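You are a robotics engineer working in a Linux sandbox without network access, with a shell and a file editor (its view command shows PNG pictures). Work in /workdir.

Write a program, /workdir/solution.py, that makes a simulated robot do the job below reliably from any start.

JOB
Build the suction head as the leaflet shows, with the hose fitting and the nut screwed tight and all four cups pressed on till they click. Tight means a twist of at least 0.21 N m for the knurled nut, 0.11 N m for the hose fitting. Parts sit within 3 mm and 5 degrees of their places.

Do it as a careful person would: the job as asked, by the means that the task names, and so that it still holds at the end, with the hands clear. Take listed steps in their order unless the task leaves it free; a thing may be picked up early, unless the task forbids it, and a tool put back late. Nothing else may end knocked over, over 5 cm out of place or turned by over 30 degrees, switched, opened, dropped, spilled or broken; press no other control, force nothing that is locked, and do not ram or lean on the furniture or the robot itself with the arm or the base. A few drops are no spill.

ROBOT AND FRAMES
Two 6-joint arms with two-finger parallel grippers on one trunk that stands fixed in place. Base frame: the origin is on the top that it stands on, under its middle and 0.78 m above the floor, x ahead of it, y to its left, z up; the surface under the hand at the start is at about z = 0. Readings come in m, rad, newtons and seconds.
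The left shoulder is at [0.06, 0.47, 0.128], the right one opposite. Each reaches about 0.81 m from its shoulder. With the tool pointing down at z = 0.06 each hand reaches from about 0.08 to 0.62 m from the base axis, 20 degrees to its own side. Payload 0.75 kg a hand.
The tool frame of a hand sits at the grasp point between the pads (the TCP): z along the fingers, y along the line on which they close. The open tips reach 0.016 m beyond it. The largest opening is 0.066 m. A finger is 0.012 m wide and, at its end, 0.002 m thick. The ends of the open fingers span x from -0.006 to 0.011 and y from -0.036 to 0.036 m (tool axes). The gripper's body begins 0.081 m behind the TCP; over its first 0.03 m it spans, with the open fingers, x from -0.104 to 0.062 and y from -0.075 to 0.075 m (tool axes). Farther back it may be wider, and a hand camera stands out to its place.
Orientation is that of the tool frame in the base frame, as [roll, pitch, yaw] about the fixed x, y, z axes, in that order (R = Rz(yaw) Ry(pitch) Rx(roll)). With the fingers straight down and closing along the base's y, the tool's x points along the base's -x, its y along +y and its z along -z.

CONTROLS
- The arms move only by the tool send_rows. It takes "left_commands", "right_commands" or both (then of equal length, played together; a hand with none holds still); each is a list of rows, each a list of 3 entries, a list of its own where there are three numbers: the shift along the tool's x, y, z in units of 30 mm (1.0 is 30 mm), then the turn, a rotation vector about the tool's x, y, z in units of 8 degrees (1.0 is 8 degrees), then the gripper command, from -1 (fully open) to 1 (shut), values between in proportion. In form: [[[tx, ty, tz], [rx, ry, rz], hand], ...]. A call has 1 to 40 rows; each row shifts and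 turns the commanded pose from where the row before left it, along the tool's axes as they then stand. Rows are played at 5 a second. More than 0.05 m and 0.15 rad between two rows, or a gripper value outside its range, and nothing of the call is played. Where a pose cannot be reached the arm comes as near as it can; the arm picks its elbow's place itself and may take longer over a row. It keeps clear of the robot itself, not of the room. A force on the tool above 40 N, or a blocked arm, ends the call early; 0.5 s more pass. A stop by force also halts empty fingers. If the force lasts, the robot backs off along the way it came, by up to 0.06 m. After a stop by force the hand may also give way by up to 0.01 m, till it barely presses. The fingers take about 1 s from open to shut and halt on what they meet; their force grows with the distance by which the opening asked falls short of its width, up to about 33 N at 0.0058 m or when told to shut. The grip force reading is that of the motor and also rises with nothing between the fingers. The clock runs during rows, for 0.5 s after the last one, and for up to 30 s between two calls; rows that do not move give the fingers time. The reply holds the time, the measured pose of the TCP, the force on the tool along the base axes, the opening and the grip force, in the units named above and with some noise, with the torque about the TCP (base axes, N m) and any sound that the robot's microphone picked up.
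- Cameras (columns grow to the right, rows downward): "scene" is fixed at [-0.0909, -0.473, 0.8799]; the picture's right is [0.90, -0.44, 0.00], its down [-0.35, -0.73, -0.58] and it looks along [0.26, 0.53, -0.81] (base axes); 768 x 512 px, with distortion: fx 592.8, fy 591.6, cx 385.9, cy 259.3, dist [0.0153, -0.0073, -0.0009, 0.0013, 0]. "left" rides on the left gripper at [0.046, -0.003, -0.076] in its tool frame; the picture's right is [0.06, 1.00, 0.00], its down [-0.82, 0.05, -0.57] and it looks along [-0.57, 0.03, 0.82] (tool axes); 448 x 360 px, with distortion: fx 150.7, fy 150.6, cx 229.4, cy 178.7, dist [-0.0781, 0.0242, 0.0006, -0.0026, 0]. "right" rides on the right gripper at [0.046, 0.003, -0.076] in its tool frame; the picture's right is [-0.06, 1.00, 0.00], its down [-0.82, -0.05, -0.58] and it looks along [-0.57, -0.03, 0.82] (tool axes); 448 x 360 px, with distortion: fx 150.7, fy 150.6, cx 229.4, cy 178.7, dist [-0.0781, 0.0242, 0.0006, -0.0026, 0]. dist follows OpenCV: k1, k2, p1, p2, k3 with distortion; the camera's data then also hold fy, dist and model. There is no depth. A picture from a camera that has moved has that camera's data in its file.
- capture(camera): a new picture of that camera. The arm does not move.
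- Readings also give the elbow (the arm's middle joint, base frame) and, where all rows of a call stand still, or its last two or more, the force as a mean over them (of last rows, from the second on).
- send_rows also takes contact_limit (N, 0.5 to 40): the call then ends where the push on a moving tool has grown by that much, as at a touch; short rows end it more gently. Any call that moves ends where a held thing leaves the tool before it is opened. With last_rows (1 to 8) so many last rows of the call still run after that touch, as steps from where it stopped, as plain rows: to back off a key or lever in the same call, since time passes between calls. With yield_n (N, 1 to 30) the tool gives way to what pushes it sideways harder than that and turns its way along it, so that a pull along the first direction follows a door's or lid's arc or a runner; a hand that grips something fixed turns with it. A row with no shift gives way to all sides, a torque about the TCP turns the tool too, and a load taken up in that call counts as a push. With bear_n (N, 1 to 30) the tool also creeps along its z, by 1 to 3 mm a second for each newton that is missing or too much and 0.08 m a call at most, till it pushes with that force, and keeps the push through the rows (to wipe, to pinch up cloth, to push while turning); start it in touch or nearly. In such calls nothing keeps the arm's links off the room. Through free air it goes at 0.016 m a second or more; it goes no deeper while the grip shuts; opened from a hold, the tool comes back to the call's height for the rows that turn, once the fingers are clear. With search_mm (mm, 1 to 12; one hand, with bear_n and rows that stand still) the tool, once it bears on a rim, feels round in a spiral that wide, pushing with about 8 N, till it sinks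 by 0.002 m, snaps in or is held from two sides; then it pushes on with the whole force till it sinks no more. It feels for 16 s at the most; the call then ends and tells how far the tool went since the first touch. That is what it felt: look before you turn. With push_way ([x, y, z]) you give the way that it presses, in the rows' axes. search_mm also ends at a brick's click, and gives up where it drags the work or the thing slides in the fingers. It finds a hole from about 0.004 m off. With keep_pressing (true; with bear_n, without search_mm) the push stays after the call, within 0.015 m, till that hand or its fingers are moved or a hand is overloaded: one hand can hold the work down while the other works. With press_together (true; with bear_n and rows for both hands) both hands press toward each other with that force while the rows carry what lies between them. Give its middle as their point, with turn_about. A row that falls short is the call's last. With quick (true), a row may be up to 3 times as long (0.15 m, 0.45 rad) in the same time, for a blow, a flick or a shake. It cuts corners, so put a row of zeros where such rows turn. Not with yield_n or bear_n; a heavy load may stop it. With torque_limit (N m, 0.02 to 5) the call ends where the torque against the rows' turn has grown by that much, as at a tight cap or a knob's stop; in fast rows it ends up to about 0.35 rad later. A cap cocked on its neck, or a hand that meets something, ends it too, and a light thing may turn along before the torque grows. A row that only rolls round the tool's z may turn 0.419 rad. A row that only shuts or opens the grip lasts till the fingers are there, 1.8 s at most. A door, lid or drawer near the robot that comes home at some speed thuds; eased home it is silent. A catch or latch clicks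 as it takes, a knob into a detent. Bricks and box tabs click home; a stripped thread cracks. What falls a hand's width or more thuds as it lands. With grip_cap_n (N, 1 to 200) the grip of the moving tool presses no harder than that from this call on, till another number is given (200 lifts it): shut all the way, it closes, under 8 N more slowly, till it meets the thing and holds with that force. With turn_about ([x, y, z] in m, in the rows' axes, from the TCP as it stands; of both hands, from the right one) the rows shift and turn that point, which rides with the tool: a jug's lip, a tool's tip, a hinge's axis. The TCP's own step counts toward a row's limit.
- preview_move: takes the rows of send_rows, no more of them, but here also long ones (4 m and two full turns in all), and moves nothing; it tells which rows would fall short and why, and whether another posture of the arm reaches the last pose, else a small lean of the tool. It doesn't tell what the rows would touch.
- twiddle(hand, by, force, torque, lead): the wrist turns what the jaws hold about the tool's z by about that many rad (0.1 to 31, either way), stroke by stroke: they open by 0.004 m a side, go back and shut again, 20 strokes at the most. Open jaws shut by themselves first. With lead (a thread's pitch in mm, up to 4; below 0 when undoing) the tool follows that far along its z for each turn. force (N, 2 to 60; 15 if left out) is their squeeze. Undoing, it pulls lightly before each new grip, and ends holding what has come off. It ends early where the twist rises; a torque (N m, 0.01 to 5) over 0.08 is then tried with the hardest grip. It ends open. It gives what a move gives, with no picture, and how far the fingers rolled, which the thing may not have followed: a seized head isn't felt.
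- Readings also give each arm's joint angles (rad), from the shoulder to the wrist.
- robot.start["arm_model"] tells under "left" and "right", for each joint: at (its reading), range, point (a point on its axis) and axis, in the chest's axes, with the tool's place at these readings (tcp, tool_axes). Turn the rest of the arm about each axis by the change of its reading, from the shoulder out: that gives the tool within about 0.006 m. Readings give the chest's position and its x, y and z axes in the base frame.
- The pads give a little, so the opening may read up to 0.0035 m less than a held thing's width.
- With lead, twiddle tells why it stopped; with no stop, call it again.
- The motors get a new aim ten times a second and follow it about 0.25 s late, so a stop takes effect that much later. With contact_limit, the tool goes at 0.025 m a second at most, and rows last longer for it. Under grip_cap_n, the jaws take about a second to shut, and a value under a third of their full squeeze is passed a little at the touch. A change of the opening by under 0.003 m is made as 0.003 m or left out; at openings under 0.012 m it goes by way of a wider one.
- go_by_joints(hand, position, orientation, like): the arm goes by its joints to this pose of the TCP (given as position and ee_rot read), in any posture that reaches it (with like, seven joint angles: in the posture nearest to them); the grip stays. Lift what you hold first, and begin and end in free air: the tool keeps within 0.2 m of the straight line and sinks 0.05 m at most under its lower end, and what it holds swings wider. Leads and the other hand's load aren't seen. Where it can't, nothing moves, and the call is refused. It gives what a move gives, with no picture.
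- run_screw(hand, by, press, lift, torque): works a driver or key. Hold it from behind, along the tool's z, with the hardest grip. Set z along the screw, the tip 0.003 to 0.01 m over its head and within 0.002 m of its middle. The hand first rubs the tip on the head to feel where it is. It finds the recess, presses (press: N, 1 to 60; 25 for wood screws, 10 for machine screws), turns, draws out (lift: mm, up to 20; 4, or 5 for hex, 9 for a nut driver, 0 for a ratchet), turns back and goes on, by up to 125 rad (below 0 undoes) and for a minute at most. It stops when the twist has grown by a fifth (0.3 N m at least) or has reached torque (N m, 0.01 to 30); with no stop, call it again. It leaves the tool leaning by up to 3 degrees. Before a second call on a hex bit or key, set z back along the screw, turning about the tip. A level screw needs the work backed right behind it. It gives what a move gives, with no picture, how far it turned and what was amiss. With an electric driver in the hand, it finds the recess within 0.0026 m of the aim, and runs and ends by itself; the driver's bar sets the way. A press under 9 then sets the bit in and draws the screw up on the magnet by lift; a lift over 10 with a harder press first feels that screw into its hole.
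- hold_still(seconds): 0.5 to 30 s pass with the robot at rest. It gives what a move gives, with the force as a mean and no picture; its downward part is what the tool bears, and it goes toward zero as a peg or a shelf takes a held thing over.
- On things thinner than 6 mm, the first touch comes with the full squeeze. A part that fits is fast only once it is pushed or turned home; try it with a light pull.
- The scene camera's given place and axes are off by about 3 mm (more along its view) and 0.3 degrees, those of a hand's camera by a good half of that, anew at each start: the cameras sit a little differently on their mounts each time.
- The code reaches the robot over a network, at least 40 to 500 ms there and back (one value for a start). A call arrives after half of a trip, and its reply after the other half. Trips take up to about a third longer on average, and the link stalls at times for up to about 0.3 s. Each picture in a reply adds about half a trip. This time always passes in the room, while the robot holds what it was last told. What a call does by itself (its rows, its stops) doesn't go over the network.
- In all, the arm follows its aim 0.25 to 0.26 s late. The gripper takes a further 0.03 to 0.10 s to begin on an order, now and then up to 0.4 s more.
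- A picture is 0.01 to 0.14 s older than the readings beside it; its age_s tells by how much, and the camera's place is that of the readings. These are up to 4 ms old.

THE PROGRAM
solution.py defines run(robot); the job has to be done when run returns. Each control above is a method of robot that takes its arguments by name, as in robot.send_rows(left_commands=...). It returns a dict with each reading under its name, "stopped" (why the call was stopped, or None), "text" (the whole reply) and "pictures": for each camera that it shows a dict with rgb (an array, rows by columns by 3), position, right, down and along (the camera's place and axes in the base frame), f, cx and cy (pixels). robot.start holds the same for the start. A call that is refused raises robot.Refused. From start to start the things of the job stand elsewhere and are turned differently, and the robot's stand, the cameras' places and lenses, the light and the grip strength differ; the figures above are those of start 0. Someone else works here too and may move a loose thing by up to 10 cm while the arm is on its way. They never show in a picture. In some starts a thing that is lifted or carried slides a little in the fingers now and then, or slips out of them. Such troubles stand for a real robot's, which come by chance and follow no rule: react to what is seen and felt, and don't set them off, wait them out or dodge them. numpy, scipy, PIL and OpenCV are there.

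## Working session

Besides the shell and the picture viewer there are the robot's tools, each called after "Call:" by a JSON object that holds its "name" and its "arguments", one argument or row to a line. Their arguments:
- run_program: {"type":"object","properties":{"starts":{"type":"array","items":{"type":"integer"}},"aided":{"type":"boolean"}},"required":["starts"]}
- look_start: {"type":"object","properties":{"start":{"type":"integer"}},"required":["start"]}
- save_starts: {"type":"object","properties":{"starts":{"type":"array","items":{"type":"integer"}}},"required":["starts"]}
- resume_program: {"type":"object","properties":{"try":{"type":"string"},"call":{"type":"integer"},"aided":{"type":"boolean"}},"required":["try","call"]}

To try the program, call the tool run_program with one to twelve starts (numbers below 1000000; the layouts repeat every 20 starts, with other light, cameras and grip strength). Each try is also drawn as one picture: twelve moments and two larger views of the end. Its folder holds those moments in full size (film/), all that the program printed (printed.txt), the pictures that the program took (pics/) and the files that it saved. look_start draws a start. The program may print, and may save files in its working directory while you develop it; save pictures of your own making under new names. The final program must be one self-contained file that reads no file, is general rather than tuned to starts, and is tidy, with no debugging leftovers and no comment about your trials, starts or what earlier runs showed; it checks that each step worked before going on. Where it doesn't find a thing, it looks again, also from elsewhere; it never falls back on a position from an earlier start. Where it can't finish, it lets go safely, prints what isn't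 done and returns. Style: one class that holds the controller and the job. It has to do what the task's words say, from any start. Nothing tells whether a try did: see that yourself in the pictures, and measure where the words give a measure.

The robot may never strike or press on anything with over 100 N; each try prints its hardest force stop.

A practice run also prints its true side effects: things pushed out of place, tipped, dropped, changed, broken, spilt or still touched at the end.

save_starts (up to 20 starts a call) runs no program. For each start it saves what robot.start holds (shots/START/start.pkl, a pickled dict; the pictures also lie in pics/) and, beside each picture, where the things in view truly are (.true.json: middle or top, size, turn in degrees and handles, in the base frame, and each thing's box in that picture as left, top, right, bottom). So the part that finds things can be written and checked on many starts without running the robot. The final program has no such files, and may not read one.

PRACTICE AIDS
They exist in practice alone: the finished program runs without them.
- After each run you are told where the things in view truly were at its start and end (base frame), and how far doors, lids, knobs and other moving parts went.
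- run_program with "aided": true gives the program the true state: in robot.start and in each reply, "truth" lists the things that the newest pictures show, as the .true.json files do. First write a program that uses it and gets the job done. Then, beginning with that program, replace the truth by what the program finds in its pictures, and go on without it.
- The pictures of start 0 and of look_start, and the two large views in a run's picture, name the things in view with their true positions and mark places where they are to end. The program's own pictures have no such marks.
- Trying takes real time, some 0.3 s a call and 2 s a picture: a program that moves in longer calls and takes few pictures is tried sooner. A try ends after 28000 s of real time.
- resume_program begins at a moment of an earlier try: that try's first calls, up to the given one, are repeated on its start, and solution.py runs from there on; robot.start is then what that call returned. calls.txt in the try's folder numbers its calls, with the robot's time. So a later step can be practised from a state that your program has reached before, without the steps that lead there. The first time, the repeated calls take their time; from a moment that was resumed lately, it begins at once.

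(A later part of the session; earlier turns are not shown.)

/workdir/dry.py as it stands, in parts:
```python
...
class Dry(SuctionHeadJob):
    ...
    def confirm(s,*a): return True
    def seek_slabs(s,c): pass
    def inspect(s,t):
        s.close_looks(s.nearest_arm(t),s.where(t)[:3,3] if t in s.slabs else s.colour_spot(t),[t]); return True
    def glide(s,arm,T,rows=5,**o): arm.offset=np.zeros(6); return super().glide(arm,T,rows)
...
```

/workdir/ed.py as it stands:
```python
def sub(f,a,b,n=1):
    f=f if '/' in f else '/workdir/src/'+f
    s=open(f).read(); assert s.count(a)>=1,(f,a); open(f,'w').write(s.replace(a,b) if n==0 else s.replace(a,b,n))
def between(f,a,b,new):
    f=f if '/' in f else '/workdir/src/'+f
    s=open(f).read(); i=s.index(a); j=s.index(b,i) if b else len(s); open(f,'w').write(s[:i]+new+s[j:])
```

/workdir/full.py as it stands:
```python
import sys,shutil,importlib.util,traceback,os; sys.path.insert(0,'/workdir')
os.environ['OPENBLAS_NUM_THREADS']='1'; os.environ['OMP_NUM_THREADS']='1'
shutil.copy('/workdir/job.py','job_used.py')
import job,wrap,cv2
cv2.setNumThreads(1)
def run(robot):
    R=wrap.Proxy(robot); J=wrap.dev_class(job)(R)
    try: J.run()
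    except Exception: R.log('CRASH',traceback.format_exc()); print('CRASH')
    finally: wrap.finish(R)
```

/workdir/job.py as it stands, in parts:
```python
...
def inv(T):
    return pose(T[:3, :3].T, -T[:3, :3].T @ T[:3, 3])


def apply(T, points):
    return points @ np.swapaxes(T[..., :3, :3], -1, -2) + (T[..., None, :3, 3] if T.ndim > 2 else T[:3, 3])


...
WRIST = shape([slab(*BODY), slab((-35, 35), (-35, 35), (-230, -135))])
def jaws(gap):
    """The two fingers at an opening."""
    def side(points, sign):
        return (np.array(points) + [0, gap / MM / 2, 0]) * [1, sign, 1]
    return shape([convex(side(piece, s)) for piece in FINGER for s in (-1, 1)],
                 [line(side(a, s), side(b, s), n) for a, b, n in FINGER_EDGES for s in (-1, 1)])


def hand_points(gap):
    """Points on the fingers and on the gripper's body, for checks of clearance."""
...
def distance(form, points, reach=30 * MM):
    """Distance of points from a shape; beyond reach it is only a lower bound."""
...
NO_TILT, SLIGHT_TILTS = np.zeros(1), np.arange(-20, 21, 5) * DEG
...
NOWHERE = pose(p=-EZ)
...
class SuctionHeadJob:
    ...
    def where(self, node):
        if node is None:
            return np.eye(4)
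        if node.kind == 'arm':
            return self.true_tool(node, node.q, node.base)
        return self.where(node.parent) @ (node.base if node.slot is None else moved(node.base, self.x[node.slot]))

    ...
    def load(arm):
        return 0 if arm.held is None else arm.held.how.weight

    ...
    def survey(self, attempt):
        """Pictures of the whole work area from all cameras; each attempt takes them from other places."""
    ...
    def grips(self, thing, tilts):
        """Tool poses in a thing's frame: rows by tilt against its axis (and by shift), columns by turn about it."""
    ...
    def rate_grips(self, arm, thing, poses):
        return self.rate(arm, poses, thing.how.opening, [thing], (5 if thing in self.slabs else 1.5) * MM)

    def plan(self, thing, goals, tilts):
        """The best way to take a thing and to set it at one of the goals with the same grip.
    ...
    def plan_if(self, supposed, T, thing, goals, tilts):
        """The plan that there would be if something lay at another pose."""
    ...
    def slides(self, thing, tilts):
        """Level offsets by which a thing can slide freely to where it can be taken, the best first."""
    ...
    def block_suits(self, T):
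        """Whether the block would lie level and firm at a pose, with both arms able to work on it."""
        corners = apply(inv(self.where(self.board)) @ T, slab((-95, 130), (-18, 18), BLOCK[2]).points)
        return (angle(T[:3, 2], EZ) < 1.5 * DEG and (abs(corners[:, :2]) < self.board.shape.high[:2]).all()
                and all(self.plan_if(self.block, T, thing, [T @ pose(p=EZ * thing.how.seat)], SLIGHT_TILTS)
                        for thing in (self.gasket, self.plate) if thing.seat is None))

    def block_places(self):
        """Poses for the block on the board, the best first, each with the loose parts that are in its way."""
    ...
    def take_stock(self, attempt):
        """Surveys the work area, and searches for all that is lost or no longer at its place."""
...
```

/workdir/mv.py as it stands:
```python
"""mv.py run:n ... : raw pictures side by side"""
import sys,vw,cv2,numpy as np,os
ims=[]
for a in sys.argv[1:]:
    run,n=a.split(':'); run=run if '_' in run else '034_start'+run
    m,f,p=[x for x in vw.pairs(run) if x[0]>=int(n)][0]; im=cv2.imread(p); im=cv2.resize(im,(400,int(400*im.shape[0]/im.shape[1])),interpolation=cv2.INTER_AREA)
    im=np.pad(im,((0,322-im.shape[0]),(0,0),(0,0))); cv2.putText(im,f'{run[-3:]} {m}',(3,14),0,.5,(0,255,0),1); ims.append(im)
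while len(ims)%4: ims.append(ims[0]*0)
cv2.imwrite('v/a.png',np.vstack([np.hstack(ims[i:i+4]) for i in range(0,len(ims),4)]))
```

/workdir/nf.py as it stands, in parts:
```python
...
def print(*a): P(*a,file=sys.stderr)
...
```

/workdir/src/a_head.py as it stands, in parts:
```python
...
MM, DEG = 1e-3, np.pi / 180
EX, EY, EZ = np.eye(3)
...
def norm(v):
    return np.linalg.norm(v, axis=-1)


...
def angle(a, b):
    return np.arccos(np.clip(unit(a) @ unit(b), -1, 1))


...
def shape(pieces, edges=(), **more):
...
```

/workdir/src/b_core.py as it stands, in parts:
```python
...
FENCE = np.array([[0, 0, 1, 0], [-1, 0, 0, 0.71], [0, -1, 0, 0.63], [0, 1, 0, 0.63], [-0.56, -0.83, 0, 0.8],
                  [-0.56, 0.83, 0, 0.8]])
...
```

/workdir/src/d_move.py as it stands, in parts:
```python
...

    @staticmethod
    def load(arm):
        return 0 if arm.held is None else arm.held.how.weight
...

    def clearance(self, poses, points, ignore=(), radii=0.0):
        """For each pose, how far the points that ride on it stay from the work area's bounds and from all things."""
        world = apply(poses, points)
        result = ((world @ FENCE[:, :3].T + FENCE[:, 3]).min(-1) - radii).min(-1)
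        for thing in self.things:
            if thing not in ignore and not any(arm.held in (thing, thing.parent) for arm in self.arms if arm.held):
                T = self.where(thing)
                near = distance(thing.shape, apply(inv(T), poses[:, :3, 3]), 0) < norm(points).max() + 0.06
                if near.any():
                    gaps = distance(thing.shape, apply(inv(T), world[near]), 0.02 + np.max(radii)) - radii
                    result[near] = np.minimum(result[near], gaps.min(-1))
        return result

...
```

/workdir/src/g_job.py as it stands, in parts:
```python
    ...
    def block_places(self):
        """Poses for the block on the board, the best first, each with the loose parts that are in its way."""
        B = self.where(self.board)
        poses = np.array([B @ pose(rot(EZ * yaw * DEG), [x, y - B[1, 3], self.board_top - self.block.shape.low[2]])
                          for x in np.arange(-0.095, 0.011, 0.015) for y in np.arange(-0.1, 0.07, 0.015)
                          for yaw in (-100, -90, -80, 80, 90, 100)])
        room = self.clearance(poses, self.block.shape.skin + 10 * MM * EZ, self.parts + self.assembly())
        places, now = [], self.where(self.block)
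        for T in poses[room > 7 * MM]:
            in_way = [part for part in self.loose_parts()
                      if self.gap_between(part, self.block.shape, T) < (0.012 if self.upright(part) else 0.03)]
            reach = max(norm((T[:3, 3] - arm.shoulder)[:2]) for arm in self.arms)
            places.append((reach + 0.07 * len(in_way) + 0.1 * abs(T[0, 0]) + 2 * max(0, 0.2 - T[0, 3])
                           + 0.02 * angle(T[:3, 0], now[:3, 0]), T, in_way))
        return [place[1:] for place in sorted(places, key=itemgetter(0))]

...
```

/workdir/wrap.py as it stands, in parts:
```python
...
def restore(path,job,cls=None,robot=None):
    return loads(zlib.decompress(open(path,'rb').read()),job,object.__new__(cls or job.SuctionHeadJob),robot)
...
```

```bash
cd /workdir && cat > i1.py <<'E'
import job,wrap,numpy as np,sys
from job import *
np.set_printoptions(precision=1,suppress=True,linewidth=200)
J=wrap.restore(sys.argv[1],job); arm=[a for a in J.arms if a.name==sys.argv[2]][0]; T=J.where(arm)
print('tool',T[:3,3]*1e3,'gap',arm.gap)
rng=np.random.default_rng(0)
def dense(piece,n=6000):
    P=piece.points; i=rng.integers(len(P),size=(n,3)); w=rng.dirichlet([.6]*3,n); return (P[i]*w[...,None]).sum(1)
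D=[dense(p) for p in jaws(arm.gap).pieces+WRIST.pieces[:1]]; H=hand_points(arm.gap)
for t in J.things:
    B=inv(J.where(t))@T; d=[distance(t.shape,apply(B,x+[0,0,.002]),.05) for x in D]; k=int(np.argmin([x.min() for x in d]))
    if d[k].min()<.015:
        p=D[k][d[k].argmin()]; print(t.kind,J.where(t)[:3,3]*1e3,'dense',round(d[k].min()*1e3,1),'piece',k,p*1e3,'world',apply(T,p)*1e3,'sampled',round(distance(t.shape,apply(B,H),.05).min()*1e3,1))
E
python3 i1.py runs/041_start163/st/step048.pkl right; python3 i1.py runs/039_start123/st/step048.pkl right; python3 mv.py 041_start163:41 041_start163:44 041_start163:39
```

```text
tool [ 347.9 -218.    29.6] gap 0.04
board [288.5  33.3  -0. ] dense 9.8 piece 1 [ 0.  22.  15.6] world [ 342.1 -241.2   17.3] sampled 9.8
block [228.4   3.6  37.6] dense -6.7 piece 4 [-104.   -10.1  -89.1] world [ 246.4 -125.5   33. ] sampled 2.8
plate [363.4 -91.9  13.7] dense 2.8 piece 0 [ -4.  -26.8   2.5] world [ 363.3 -195.9   25.5] sampled 4.5
fitting [ 367.8 -236.2   16.4] dense 4.6 piece 1 [ 1.1 20.  15.7] world [ 344.1 -240.3   18. ] sampled 4.9
cup [ 296.3 -104.3    6. ] dense 0.8 piece 4 [-96.1 -57.3 -83.6] world [283.1 -94.3  34.3] sampled 4.7
cup [ 282.4 -180.3    6. ] dense 11.2 piece 4 [-75.1  15.6 -81. ] world [ 252.1 -162.8   44.7] sampled 12.1
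tool [ 347.7 -217.4   29.1] gap 0.04
board [288.8  34.2   0. ] dense 9.4 piece 0 [  0.  -22.   15.6] world [ 368.9 -206.1   16.9] sampled 9.4
block [228.8   4.1  37.7] dense -7.2 piece 4 [-104.   -10.1  -89.1] world [ 245.6 -125.7   32.7] sampled 2.6
plate [363.9 -91.2  14. ] dense 1.9 piece 0 [ -4.4 -27.2   1.2] world [ 362.2 -194.3   25.2] sampled 4.7
fitting [ 368.5 -235.1   16.2] dense 5.4 piece 1 [ 1.8 20.  15.7] world [ 344.4 -240.2   18.2] sampled 5.9
cup [ 296.6 -103.4    6. ] dense -0.5 piece 4 [-92.9 -58.9 -81. ] world [286.3 -95.5  33. ] sampled 3.6
cup [ 282.8 -179.5    6. ] dense 11.3 piece 4 [-75.1  15.6 -81. ] world [ 251.8 -162.8   44.8] sampled 12.1
```

View /workdir/v/a.png

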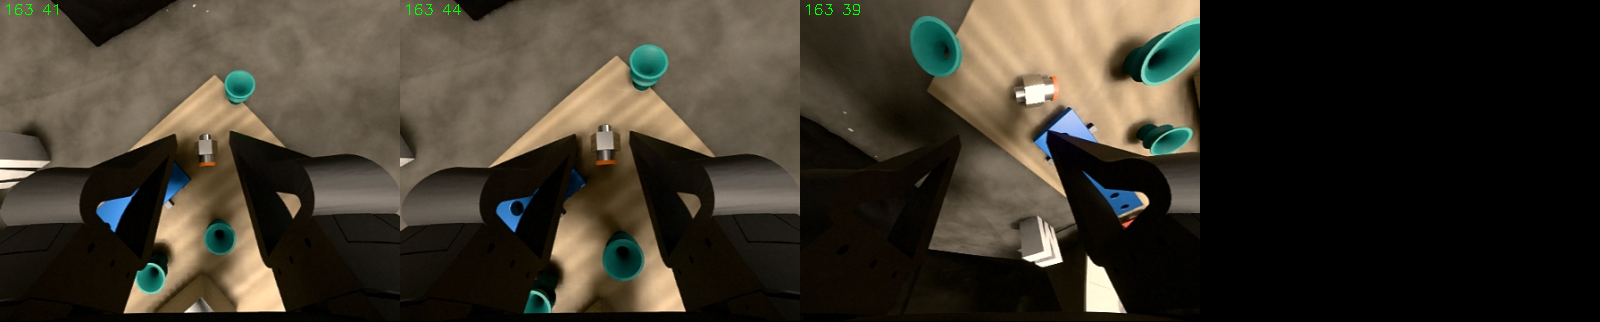

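```bash
cd /workdir && python3 - <<'E'
import pickle
for run in('041_start163','039_start123'):
    s,c=pickle.load(open(f'runs/{run}/calls.pkl','rb'))
    for n,k,kw,r in c:
        if 43<=n<=47 and k!='capture': print(n,r['right_force'],r['right_ft_torque'])
E
```

```text
43 [0.3, -0.7, 3.7] [0.01, 0.13, -0.11]
45 [1.0, 1.6, 4.6] [-0.23, 0.07, -0.22]
46 [1.6, 1.9, 11.6] [0.99, 1.38, 0.08]
47 [-1.2, -1.5, 18.7] [1.52, 2.0, 0.25]
43 [0.5, 2.1, 4.3] [-0.2, 0.05, -0.25]
45 [-0.2, -1.3, 3.2] [0.03, -0.06, 0.11]
46 [-2.3, -6.3, 9.4] [0.75, 0.8, 0.23]
47 [-4.2, -8.3, 17.8] [1.32, 1.75, 0.2]
```

```bash
cd /workdir && cat > /tmp/e.py <<'E'
import sys; sys.path.insert(0,'/workdir')
from ed import *
between('d_move.py',"    def clearance(","    @staticmethod\n    def comfort",'''    def obstacles(self, ignore):
        held = [arm.held for arm in self.arms if arm.held is not None]
        return [thing for thing in self.things if thing not in (*ignore, *held) and thing.parent not in held]

    def clearance(self, poses, points, ignore=(), radii=0.0):
        """For each pose, how far the points that ride on it stay from the work area's bounds and from all things."""
        world = apply(poses, points)
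        result = ((world @ FENCE[:, :3].T + FENCE[:, 3]).min(-1) - radii).min(-1)
        for thing in self.obstacles(ignore):
            back = inv(self.where(thing))
            near = distance(thing.shape, apply(back, poses[:, :3, 3]), 0) < norm(points).max() + 0.06
            if near.any():
                gaps = distance(thing.shape, apply(back, world[near]), 0.02 + np.max(radii)) - radii
                result[near] = np.minimum(result[near], gaps.min(-1))
        return result

    def hand_clearance(self, poses, gap, ignore=()):
        """The clearance of the hand's points from the things, and of the things' corners from the gripper's body."""
        points = hand_points(gap)
        wrist = np.outer([-165, -200], EZ) * MM
        radii = np.r_[np.where(points[:, 2] < -0.08, 3 * MM, 0), 0.04, 0.04]
        corners = np.vstack([apply(self.where(thing), thing.shape.skin) for thing in self.obstacles(ignore)])
        corners = apply(np.linalg.inv(poses), corners[corners[:, 2] > 0.02][::2])
        return np.minimum(self.clearance(poses, np.vstack([points, wrist]), ignore, radii),
                          distance(WRIST, corners).min(-1) - 2 * MM)

''')
sub('d_move.py',"corners[corners[:, 2] > 0.02][::2]","corners[corners[:, 2] > 0.02]")
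E
python3 /tmp/e.py && python3 mkfinal.py && (python3 dry.py 0 "range(0,10)" > /tmp/a.txt 2>&1 & python3 dry.py 0 "range(10,20)" > /tmp/b.txt 2>&1; wait); cat /tmp/a.txt /tmp/b.txt | cut -c1-150
```

```text
UNUSED def __init__
attrs never read set()
1974 lines
0 ok 7s moves 2 drags 0 routes 1 slips 0  
1 ok 7s moves 4 drags 0 routes 2 slips 0  
2 ok 11s moves 7 drags 0 routes 6 slips 0  
3 ok 5s moves 1 drags 0 routes 0 slips 0  
4 ok 6s moves 2 drags 0 routes 5 slips 0  
5 ok 7s moves 3 drags 0 routes 5 slips 0  
6 ok 6s moves 2 drags 0 routes 0 slips 0  
7 ok 7s moves 4 drags 0 routes 2 slips 0  
8 ok 8s moves 4 drags 0 routes 2 slips 0  
9 ok 6s moves 3 drags 0 routes 6 slips 0  
10 ok 8s moves 4 drags 0 routes 2 slips 0  
11 ok 7s moves 3 drags 0 routes 4 slips 0  
12 ok 8s moves 5 drags 0 routes 3 slips 0  
13 ok 8s moves 6 drags 0 routes 5 slips 0  
14 ok 8s moves 4 drags 0 routes 5 slips 0  
15 ok 8s moves 5 drags 0 routes 4 slips 0  
16 ok 7s moves 4 drags 0 routes 3 slips 0  
17 ok 6s moves 1 drags 0 routes 0 slips 0  
18 ok 6s moves 3 drags 0 routes 4 slips 0  
19 ok 10s moves 7 drags 0 routes 10 slips 0  
```

```bash
cd /workdir && (timeout 560 python3 dry.py 3 "range(100,130)" > /tmp/a.txt 2>&1 & timeout 560 python3 dry.py 3 "range(130,160)" > /tmp/b.txt 2>&1; wait); cat /tmp/a.txt /tmp/b.txt | grep -c " ok"; cat /tmp/a.txt /tmp/b.txt | grep  "FAIL\|HIT\|{" | cut -c1-220
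```

```text
1
100 FAIL recover  'NoneType' object has no attribute 'eye' 5s moves 3 drags 0 routes 7 slips 1 {'CRASH Traceback (most recent call last):\n  File "/workdir/job.py", line 1977, in attempt\n    action()\n    ~~~~~~^^\n  Fi
101 FAIL recover  'NoneType' object has no attribute 'eye' 1s moves 1 drags 0 routes 0 slips 1 {'CRASH Traceback (most recent call last):\n  File "/workdir/job.py", line 1977, in attempt\n    action()\n    ~~~~~~^^\n  Fi
102 FAIL recover  'NoneType' object has no attribute 'eye' 10s moves 7 drags 0 routes 12 slips 1 {'CRASH Traceback (most recent call last):\n  File "/workdir/job.py", line 1977, in attempt\n    action()\n    ~~~~~~^^\n  
103 FAIL recover  'NoneType' object has no attribute 'eye' 3s moves 2 drags 0 routes 5 slips 1 {'CRASH Traceback (most recent call last):\n  File "/workdir/job.py", line 1977, in attempt\n    action()\n    ~~~~~~^^\n  Fi
104 FAIL recover  'NoneType' object has no attribute 'eye' 1s moves 1 drags 0 routes 0 slips 1 {'CRASH Traceback (most recent call last):\n  File "/workdir/job.py", line 1977, in attempt\n    action()\n    ~~~~~~^^\n  Fi
105 FAIL recover  'NoneType' object has no attribute 'eye' 1s moves 1 drags 0 routes 0 slips 1 {'CRASH Traceback (most recent call last):\n  File "/workdir/job.py", line 1977, in attempt\n    action()\n    ~~~~~~^^\n  Fi
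106 FAIL recover  'NoneType' object has no attribute 'eye' 1s moves 1 drags 0 routes 0 slips 1 {'CRASH Traceback (most recent call last):\n  File "/workdir/job.py", line 1977, in attempt\n    action()\n    ~~~~~~^^\n  Fi
107 FAIL recover  'NoneType' object has no attribute 'eye' 2s moves 3 drags 0 routes 2 slips 1 {'CRASH Traceback (most recent call last):\n  File "/workdir/job.py", line 1977, in attempt\n    action()\n    ~~~~~~^^\n  Fi
108 FAIL recover  'NoneType' object has no attribute 'eye' 1s moves 2 drags 0 routes 0 slips 1 {'CRASH Traceback (most recent call last):\n  File "/workdir/job.py", line 1977, in attempt\n    action()\n    ~~~~~~^^\n  Fi
109 FAIL recover  'NoneType' object has no attribute 'eye' 2s moves 3 drags 0 routes 0 slips 1 {'CRASH Traceback (most recent call last):\n  File "/workdir/job.py", line 1977, in attempt\n    action()\n    ~~~~~~^^\n  Fi
110 FAIL recover  'NoneType' object has no attribute 'eye' 3s moves 2 drags 0 routes 0 slips 1 {'CRASH Traceback (most recent call last):\n  File "/workdir/job.py", line 1977, in attempt\n    action()\n    ~~~~~~^^\n  Fi
111 FAIL recover  'NoneType' object has no attribute 'eye' 5s moves 3 drags 1 routes 0 slips 1 {'CRASH Traceback (most recent call last):\n  File "/workdir/job.py", line 1977, in attempt\n    action()\n    ~~~~~~^^\n  Fi
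113 FAIL recover  'NoneType' object has no attribute 'eye' 3s moves 5 drags 0 routes 0 slips 1 {'CRASH Traceback (most recent call last):\n  File "/workdir/job.py", line 1977, in attempt\n    action()\n    ~~~~~~^^\n  Fi
114 FAIL recover  'NoneType' object has no attribute 'eye' 3s moves 3 drags 0 routes 3 slips 1 {'CRASH Traceback (most recent call last):\n  File "/workdir/job.py", line 1977, in attempt\n    action()\n    ~~~~~~^^\n  Fi
115 FAIL recover  'NoneType' object has no attribute 'eye' 1s moves 1 drags 0 routes 0 slips 1 {'CRASH Traceback (most recent call last):\n  File "/workdir/job.py", line 1977, in attempt\n    action()\n    ~~~~~~^^\n  Fi
116 FAIL recover  'NoneType' object has no attribute 'eye' 1s moves 1 drags 0 routes 0 slips 1 {'CRASH Traceback (most recent call last):\n  File "/workdir/job.py", line 1977, in attempt\n    action()\n    ~~~~~~^^\n  Fi
117 FAIL recover  'NoneType' object has no attribute 'eye' 3s moves 2 drags 0 routes 1 slips 1 {'CRASH Traceback (most recent call last):\n  File "/workdir/job.py", line 1977, in attempt\n    action()\n    ~~~~~~^^\n  Fi
118 FAIL recover  'NoneType' object has no attribute 'eye' 2s moves 1 drags 0 routes 0 slips 1 {'CRASH Traceback (most recent call last):\n  File "/workdir/job.py", line 1977, in attempt\n    action()\n    ~~~~~~^^\n  Fi
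119 FAIL recover  'NoneType' object has no attribute 'eye' 2s moves 3 drags 0 routes 0 slips 1 {'CRASH Traceback (most recent call last):\n  File "/workdir/job.py", line 1977, in attempt\n    action()\n    ~~~~~~^^\n  Fi
120 FAIL recover  'NoneType' object has no attribute 'eye' 5s moves 2 drags 0 routes 3 slips 1 {'CRASH Traceback (most recent call last):\n  File "/workdir/job.py", line 1977, in attempt\n    action()\n    ~~~~~~^^\n  Fi
121 FAIL recover  'NoneType' object has no attribute 'eye' 3s moves 1 drags 0 routes 1 slips 1 {'CRASH Traceback (most recent call last):\n  File "/workdir/job.py", line 1977, in attempt\n    action()\n    ~~~~~~^^\n  Fi
122 FAIL recover  'NoneType' object has no attribute 'eye' 5s moves 4 drags 0 routes 1 slips 1 {'CRASH Traceback (most recent call last):\n  File "/workdir/job.py", line 1977, in attempt\n    action()\n    ~~~~~~^^\n  Fi
123 FAIL recover  'NoneType' object has no attribute 'eye' 1s moves 1 drags 0 routes 0 slips 1 {'CRASH Traceback (most recent call last):\n  File "/workdir/job.py", line 1977, in attempt\n    action()\n    ~~~~~~^^\n  Fi
124 FAIL recover  'NoneType' object has no attribute 'eye' 1s moves 1 drags 0 routes 3 slips 1 {'CRASH Traceback (most recent call last):\n  File "/workdir/job.py", line 1977, in attempt\n    action()\n    ~~~~~~^^\n  Fi
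125 FAIL recover  'NoneType' object has no attribute 'eye' 3s moves 3 drags 0 routes 0 slips 1 {'CRASH Traceback (most recent call last):\n  File "/workdir/job.py", line 1977, in attempt\n    action()\n    ~~~~~~^^\n  Fi
126 FAIL recover  'NoneType' object has no attribute 'eye' 1s moves 1 drags 0 routes 1 slips 1 {'CRASH Traceback (most recent call last):\n  File "/workdir/job.py", line 1977, in attempt\n    action()\n    ~~~~~~^^\n  Fi
127 FAIL recover  'NoneType' object has no attribute 'eye' 3s moves 3 drags 0 routes 2 slips 1 {'CRASH Traceback (most recent call last):\n  File "/workdir/job.py", line 1977, in attempt\n    action()\n    ~~~~~~^^\n  Fi
128 FAIL recover  'NoneType' object has no attribute 'eye' 5s moves 5 drags 0 routes 6 slips 1 {'CRASH Traceback (most recent call last):\n  File "/workdir/job.py", line 1977, in attempt\n    action()\n    ~~~~~~^^\n  Fi
129 FAIL recover  'NoneType' object has no attribute 'eye' 3s moves 3 drags 0 routes 3 slips 1 {'CRASH Traceback (most recent call last):\n  File "/workdir/job.py", line 1977, in attempt\n    action()\n    ~~~~~~^^\n  Fi
130 FAIL recover  'NoneType' object has no attribute 'eye' 5s moves 2 drags 1 routes 2 slips 1 {'CRASH Traceback (most recent call last):\n  File "/workdir/job.py", line 1977, in attempt\n    action()\n    ~~~~~~^^\n  Fi
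131 FAIL recover  'NoneType' object has no attribute 'eye' 1s moves 1 drags 0 routes 0 slips 1 {'CRASH Traceback (most recent call last):\n  File "/workdir/job.py", line 1977, in attempt\n    action()\n    ~~~~~~^^\n  Fi
132 FAIL recover  'NoneType' object has no attribute 'eye' 1s moves 1 drags 0 routes 0 slips 1 {'CRASH Traceback (most recent call last):\n  File "/workdir/job.py", line 1977, in attempt\n    action()\n    ~~~~~~^^\n  Fi
133 FAIL recover  'NoneType' object has no attribute 'eye' 1s moves 2 drags 0 routes 0 slips 1 {'CRASH Traceback (most recent call last):\n  File "/workdir/job.py", line 1977, in attempt\n    action()\n    ~~~~~~^^\n  Fi
134 FAIL recover  'NoneType' object has no attribute 'eye' 5s moves 4 drags 0 routes 2 slips 1 {'CRASH Traceback (most recent call last):\n  File "/workdir/job.py", line 1977, in attempt\n    action()\n    ~~~~~~^^\n  Fi
135 FAIL recover  'NoneType' object has no attribute 'eye' 1s moves 1 drags 0 routes 0 slips 1 {'CRASH Traceback (most recent call last):\n  File "/workdir/job.py", line 1977, in attempt\n    action()\n    ~~~~~~^^\n  Fi
136 FAIL recover  'NoneType' object has no attribute 'eye' 4s moves 2 drags 1 routes 0 slips 1 {'CRASH Traceback (most recent call last):\n  File "/workdir/job.py", line 1977, in attempt\n    action()\n    ~~~~~~^^\n  Fi
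137 FAIL recover  'NoneType' object has no attribute 'eye' 6s moves 2 drags 1 routes 1 slips 1 {'CRASH Traceback (most recent call last):\n  File "/workdir/job.py", line 1977, in attempt\n    action()\n    ~~~~~~^^\n  Fi
138 FAIL recover  'NoneType' object has no attribute 'eye' 1s moves 2 drags 0 routes 1 slips 1 {'CRASH Traceback (most recent call last):\n  File "/workdir/job.py", line 1977, in attempt\n    action()\n    ~~~~~~^^\n  Fi
139 FAIL recover  'NoneType' object has no attribute 'eye' 2s moves 3 drags 0 routes 1 slips 1 {'CRASH Traceback (most recent call last):\n  File "/workdir/job.py", line 1977, in attempt\n    action()\n    ~~~~~~^^\n  Fi
140 FAIL recover  'NoneType' object has no attribute 'eye' 1s moves 1 drags 0 routes 0 slips 1 {'CRASH Traceback (most recent call last):\n  File "/workdir/job.py", line 1977, in attempt\n    action()\n    ~~~~~~^^\n  Fi
141 FAIL recover  'NoneType' object has no attribute 'eye' 2s moves 1 drags 0 routes 2 slips 1 {'CRASH Traceback (most recent call last):\n  File "/workdir/job.py", line 1977, in attempt\n    action()\n    ~~~~~~^^\n  Fi
142 FAIL recover  'NoneType' object has no attribute 'eye' 1s moves 2 drags 0 routes 0 slips 1 {'CRASH Traceback (most recent call last):\n  File "/workdir/job.py", line 1977, in attempt\n    action()\n    ~~~~~~^^\n  Fi
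143 FAIL recover  'NoneType' object has no attribute 'eye' 2s moves 1 drags 0 routes 0 slips 1 {'CRASH Traceback (most recent call last):\n  File "/workdir/job.py", line 1977, in attempt\n    action()\n    ~~~~~~^^\n  Fi
144 FAIL recover  'NoneType' object has no attribute 'eye' 1s moves 1 drags 0 routes 0 slips 1 {'CRASH Traceback (most recent call last):\n  File "/workdir/job.py", line 1977, in attempt\n    action()\n    ~~~~~~^^\n  Fi
145 FAIL recover  'NoneType' object has no attribute 'eye' 1s moves 2 drags 0 routes 2 slips 1 {'CRASH Traceback (most recent call last):\n  File "/workdir/job.py", line 1977, in attempt\n    action()\n    ~~~~~~^^\n  Fi
146 FAIL recover  'NoneType' object has no attribute 'eye' 5s moves 1 drags 1 routes 0 slips 1 {'CRASH Traceback (most recent call last):\n  File "/workdir/job.py", line 1977, in attempt\n    action()\n    ~~~~~~^^\n  Fi
147 FAIL recover  'NoneType' object has no attribute 'eye' 2s moves 2 drags 0 routes 2 slips 1 {'CRASH Traceback (most recent call last):\n  File "/workdir/job.py", line 1977, in attempt\n    action()\n    ~~~~~~^^\n  Fi
148 FAIL recover  'NoneType' object has no attribute 'eye' 1s moves 2 drags 0 routes 0 slips 1 {'CRASH Traceback (most recent call last):\n  File "/workdir/job.py", line 1977, in attempt\n    action()\n    ~~~~~~^^\n  Fi
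149 FAIL recover  'NoneType' object has no attribute 'eye' 1s moves 1 drags 0 routes 0 slips 1 {'CRASH Traceback (most recent call last):\n  File "/workdir/job.py", line 1977, in attempt\n    action()\n    ~~~~~~^^\n  Fi
150 FAIL recover  'NoneType' object has no attribute 'eye' 2s moves 1 drags 0 routes 0 slips 1 {'CRASH Traceback (most recent call last):\n  File "/workdir/job.py", line 1977, in attempt\n    action()\n    ~~~~~~^^\n  Fi
151 FAIL recover  'NoneType' object has no attribute 'eye' 2s moves 1 drags 0 routes 2 slips 1 {'CRASH Traceback (most recent call last):\n  File "/workdir/job.py", line 1977, in attempt\n    action()\n    ~~~~~~^^\n  Fi
152 FAIL recover  'NoneType' object has no attribute 'eye' 2s moves 3 drags 0 routes 1 slips 1 {'CRASH Traceback (most recent call last):\n  File "/workdir/job.py", line 1977, in attempt\n    action()\n    ~~~~~~^^\n  Fi
153 FAIL recover  'NoneType' object has no attribute 'eye' 2s moves 2 drags 0 routes 0 slips 1 {'CRASH Traceback (most recent call last):\n  File "/workdir/job.py", line 1977, in attempt\n    action()\n    ~~~~~~^^\n  Fi
154 FAIL recover  'NoneType' object has no attribute 'eye' 1s moves 1 drags 0 routes 1 slips 1 {'CRASH Traceback (most recent call last):\n  File "/workdir/job.py", line 1977, in attempt\n    action()\n    ~~~~~~^^\n  Fi
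155 FAIL recover  'NoneType' object has no attribute 'eye' 5s moves 2 drags 1 routes 0 slips 1 {'CRASH Traceback (most recent call last):\n  File "/workdir/job.py", line 1977, in attempt\n    action()\n    ~~~~~~^^\n  Fi
156 FAIL recover  'NoneType' object has no attribute 'eye' 1s moves 1 drags 0 routes 0 slips 1 {'CRASH Traceback (most recent call last):\n  File "/workdir/job.py", line 1977, in attempt\n    action()\n    ~~~~~~^^\n  Fi
157 FAIL recover  'NoneType' object has no attribute 'eye' 1s moves 1 drags 0 routes 0 slips 1 {'CRASH Traceback (most recent call last):\n  File "/workdir/job.py", line 1977, in attempt\n    action()\n    ~~~~~~^^\n  Fi
158 FAIL recover  'NoneType' object has no attribute 'eye' 1s moves 1 drags 0 routes 0 slips 1 {'CRASH Traceback (most recent call last):\n  File "/workdir/job.py", line 1977, in attempt\n    action()\n    ~~~~~~^^\n  Fi
159 FAIL recover  'NoneType' object has no attribute 'eye' 2s moves 2 drags 0 routes 1 slips 1 {'CRASH Traceback (most recent call last):\n  File "/workdir/job.py", line 1977, in attempt\n    action()\n    ~~~~~~^^\n  Fi
```

```bash
cd /workdir
python3 - <<'E'
from ed import *
sub('/workdir/dry.py',"    def seek_slabs(s,c): pass\n","    def seek_slabs(s,c): pass\n    def take_stock(s,a): s.survey(a)\n")
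E
(timeout 560 python3 dry.py 3 "range(100,130)" > /tmp/a.txt 2>&1 & timeout 560 python3 dry.py 3 "range(130,160)" > /tmp/b.txt 2>&1; wait); cat /tmp/a.txt /tmp/b.txt | grep -c " ok"; cat /tmp/a.txt /tmp/b.txt | grep  "FAIL\|HIT\|{" | cut -c1-200 | head -12
```

```text
56
138 FAIL put on the nut  the nut cannot be brought to its place 21s moves 7 drags 1 routes 5 slips 4 {'the nut cannot be brought to its place': 4} 
141 FAIL lay the block ready  the block has no good place 4s moves 2 drags 0 routes 2 slips 1 {'the plate cannot be brought to its place': 1, 'the block has no good place': 3} 
```

```bash
cd /workdir && wc -l /tmp/a.txt /tmp/b.txt; cat dv.py | head -30; python3 dry.py 3 "[138]" v | grep -v route | tail -14 | cut -c1-120;  python3 dry.py 3 "[141]" v | grep -v route | tail -12 | cut -c1-120; python3 dv.py 138 141
```

```text
  30 /tmp/a.txt
  28 /tmp/b.txt
  58 total
import sys,job,wrap,top,dry
from job import *
def load(s): return wrap.loads(open(f'v/dry{s}.pkl','rb').read(),job,object.__new__(dry.Dry))
if __name__=='__main__':
    ims=[]
    for s in sys.argv[1:]:
        J=load(s); ims.append(top.top(J,s,mark=J.current)); print(s,J.current.kind,J.where(J.current)[:3,3]*1000,J.where(J.current)[:3,2]*10,*J.log[-5:],sep=' | ')
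    top.sheet(ims,'v/dv.png')
fetch stem left 3.2 0.0
fetch stem left 3.2 0.0
fetch plate right 3.1 0.0
SLIP plate [ 337. -225.   14.] [ 0.  0. 10.]
TROUBLE slip
fetch plate right 3.1 0.0
move nut right 2.1 50.0 [ 202. -173.    6.]
SLIP nut [ 126. -380.   15.] [9. 3. 0.]
TROUBLE slip
move cup right 3.1 10.0 [ 277. -368.    6.]
TROUBLE the nut cannot be brought to its place
TROUBLE the nut cannot be brought to its place
TROUBLE the nut cannot be brought to its place
TROUBLE the nut cannot be brought to its place
fetch stem right 2.1 50.0
fetch stem right 1.5 55.0
fetch stem left 3.2 0.0
fetch stem left 3.2 0.0
fetch plate right 3.2 0.0
SLIP plate [335.  -8.   6.] [ 0.  0. 10.]
TROUBLE slip
TROUBLE the plate cannot be brought to its place
move cup left 2.5 20.0 [327. 192.   6.]
TROUBLE the block has no good place
TROUBLE the block has no good place
TROUBLE the block has no good place
138 | nut | [ 126. -380.   15.] | [9. 3. 0.] | TROUBLE the nut cannot be brought to its place | TROUBLE the nut cannot be brought to its place | TROUBLE the nut cannot be brought to its place | route 5 -0.6 | TROUBLE the nut cannot be brought to its place
141 | block | [288.  11.  38.] | [ 0.  0. 10.] | TROUBLE the plate cannot be brought to its place | move cup left 2.5 20.0 [327. 192.   6.] | TROUBLE the block has no good place | TROUBLE the block has no good place | TROUBLE the block has no good place
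```

View /workdir/v/dv.png

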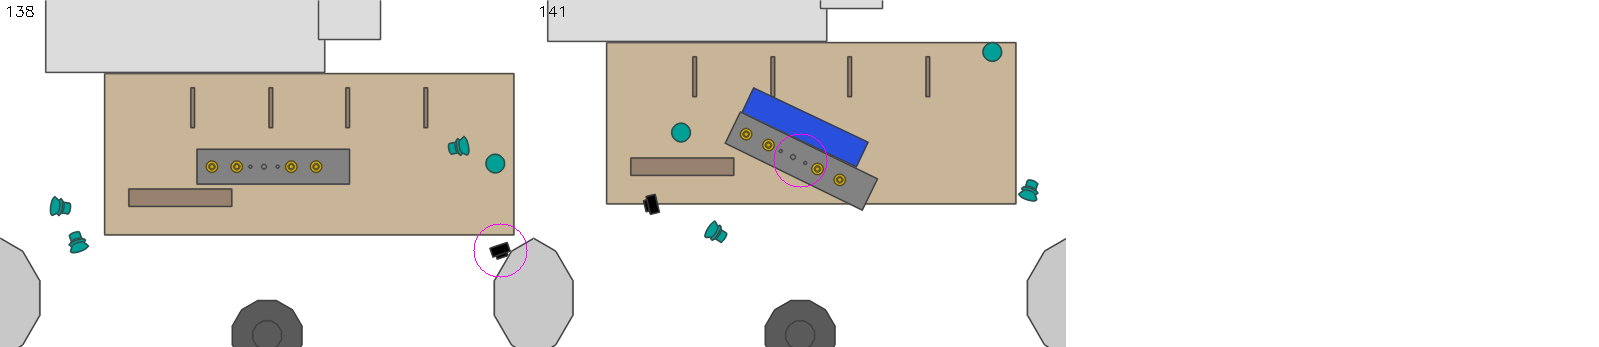

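```bash
cd /workdir && cat /tmp/a.txt /tmp/b.txt | awk '{print $1,$3}' | sort -k2 -n | tail -6 | tr '\n' ' '; tail -2 /tmp/b.txt | cut -c1-100
```

```text
153 25s 140 27s 108 30s 150 34s 133 36s 116 40s 156 ok 18s moves 11 drags 1 routes 4 slips 5  
157 ok 19s moves 11 drags 1 routes 5 slips 6  
```

```bash
cd /workdir && cat > i2.py <<'E'
import dv,job,numpy as np
from job import *
np.set_printoptions(precision=0,suppress=True)
J=dv.load(141); P=J.block_places(); print(len(P))
for T,w in P[:12]: print(T[:3,3]*1e3,round(np.degrees(np.arctan2(T[1,0],T[0,0]))),len(w),bool(J.plan(J.block,[T],SLIGHT_TILTS)),J.block_suits(T))
for a in J.arms: print((J.rate_grips(a,J.block,J.where(J.block)@J.grips(J.block,SLIGHT_TILTS))>-5).sum())
print('slides',len(J.slides(J.plate,SLIGHT_TILTS)), bool(J.plan_if(J.block,NOWHERE,J.plate,[J.where(J.plate)],SLIGHT_TILTS)))
E
python3 i2.py
```

```text
1
[247. -10.  38.] -100 0 False False
69
29
slides 0 True
```

```bash
cd /workdir && cat > /tmp/e.py <<'E'
import sys; sys.path.insert(0,'/workdir')
from ed import *
sub('g_job.py',"for yaw in (-100, -90, -80, 80, 90, 100)])","for yaw in (*range(-120, -59, 10), *range(60, 121, 10))])")
sub('g_job.py',"""            places.append((reach + 0.07 * len(in_way) + 0.1 * abs(T[0, 0]) + 2 * max(0, 0.2 - T[0, 3])
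                           + 0.02 * angle(T[:3, 0], now[:3, 0]), T, in_way))
""","""            askew = 0.1 * abs(T[0, 0]) + (abs(T[0, 0]) > 0.2) + 0.02 * angle(T[:3, 0], now[:3, 0])
            places.append((reach + askew + 0.07 * len(in_way) + 2 * max(0, 0.2 - T[0, 3]), T, in_way))
""")
E
python3 /tmp/e.py && python3 mkfinal.py && python3 i2.py; (python3 dry.py 3 "[141,158,159]" > /tmp/a.txt 2>&1 & python3 dry.py 0 "range(0,20)" > /tmp/b.txt 2>&1; wait); cut -c1-200 /tmp/a.txt; awk '{printf "%s:%s/%s/%s ",$1,$2,$3,$5}' /tmp/b.txt
```

```text
UNUSED def __init__
attrs never read set()
1974 lines
7
[247. -10.  38.] -100 0 False False
[247. -25.  38.] -110 0 True False
[247. -10.  38.] -120 0 False False
[247. -40.  38.] -110 0 True False
[247. -25.  38.] -120 0 True False
[247. -40.  38.] -120 0 True False
[247. -40.  38.] 70 0 True False
69
29
slides 0 True
141 FAIL lay the block ready  the block has no good place 7s moves 2 drags 0 routes 2 slips 1 {'the plate cannot be brought to its place': 1, 'the block has no good place': 3} 
158 ok 23s moves 10 drags 2 routes 6 slips 7  
159 ok 22s moves 16 drags 1 routes 12 slips 7  
0:ok/8s/2 1:ok/9s/4 2:ok/13s/7 3:ok/6s/1 4:ok/8s/2 5:ok/10s/3 6:ok/8s/2 7:ok/10s/4 8:ok/12s/4 9:ok/9s/3 10:ok/11s/4 11:ok/10s/3 12:ok/11s/5 13:ok/12s/6 14:ok/11s/4 15:ok/10s/5 16:ok/9s/4 17:ok/7s/1 18:ok/8s/3 19:ok/12s/7 
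```

```bash
cd /workdir && cp inj.py solution.py
```

```text
(no output)
```

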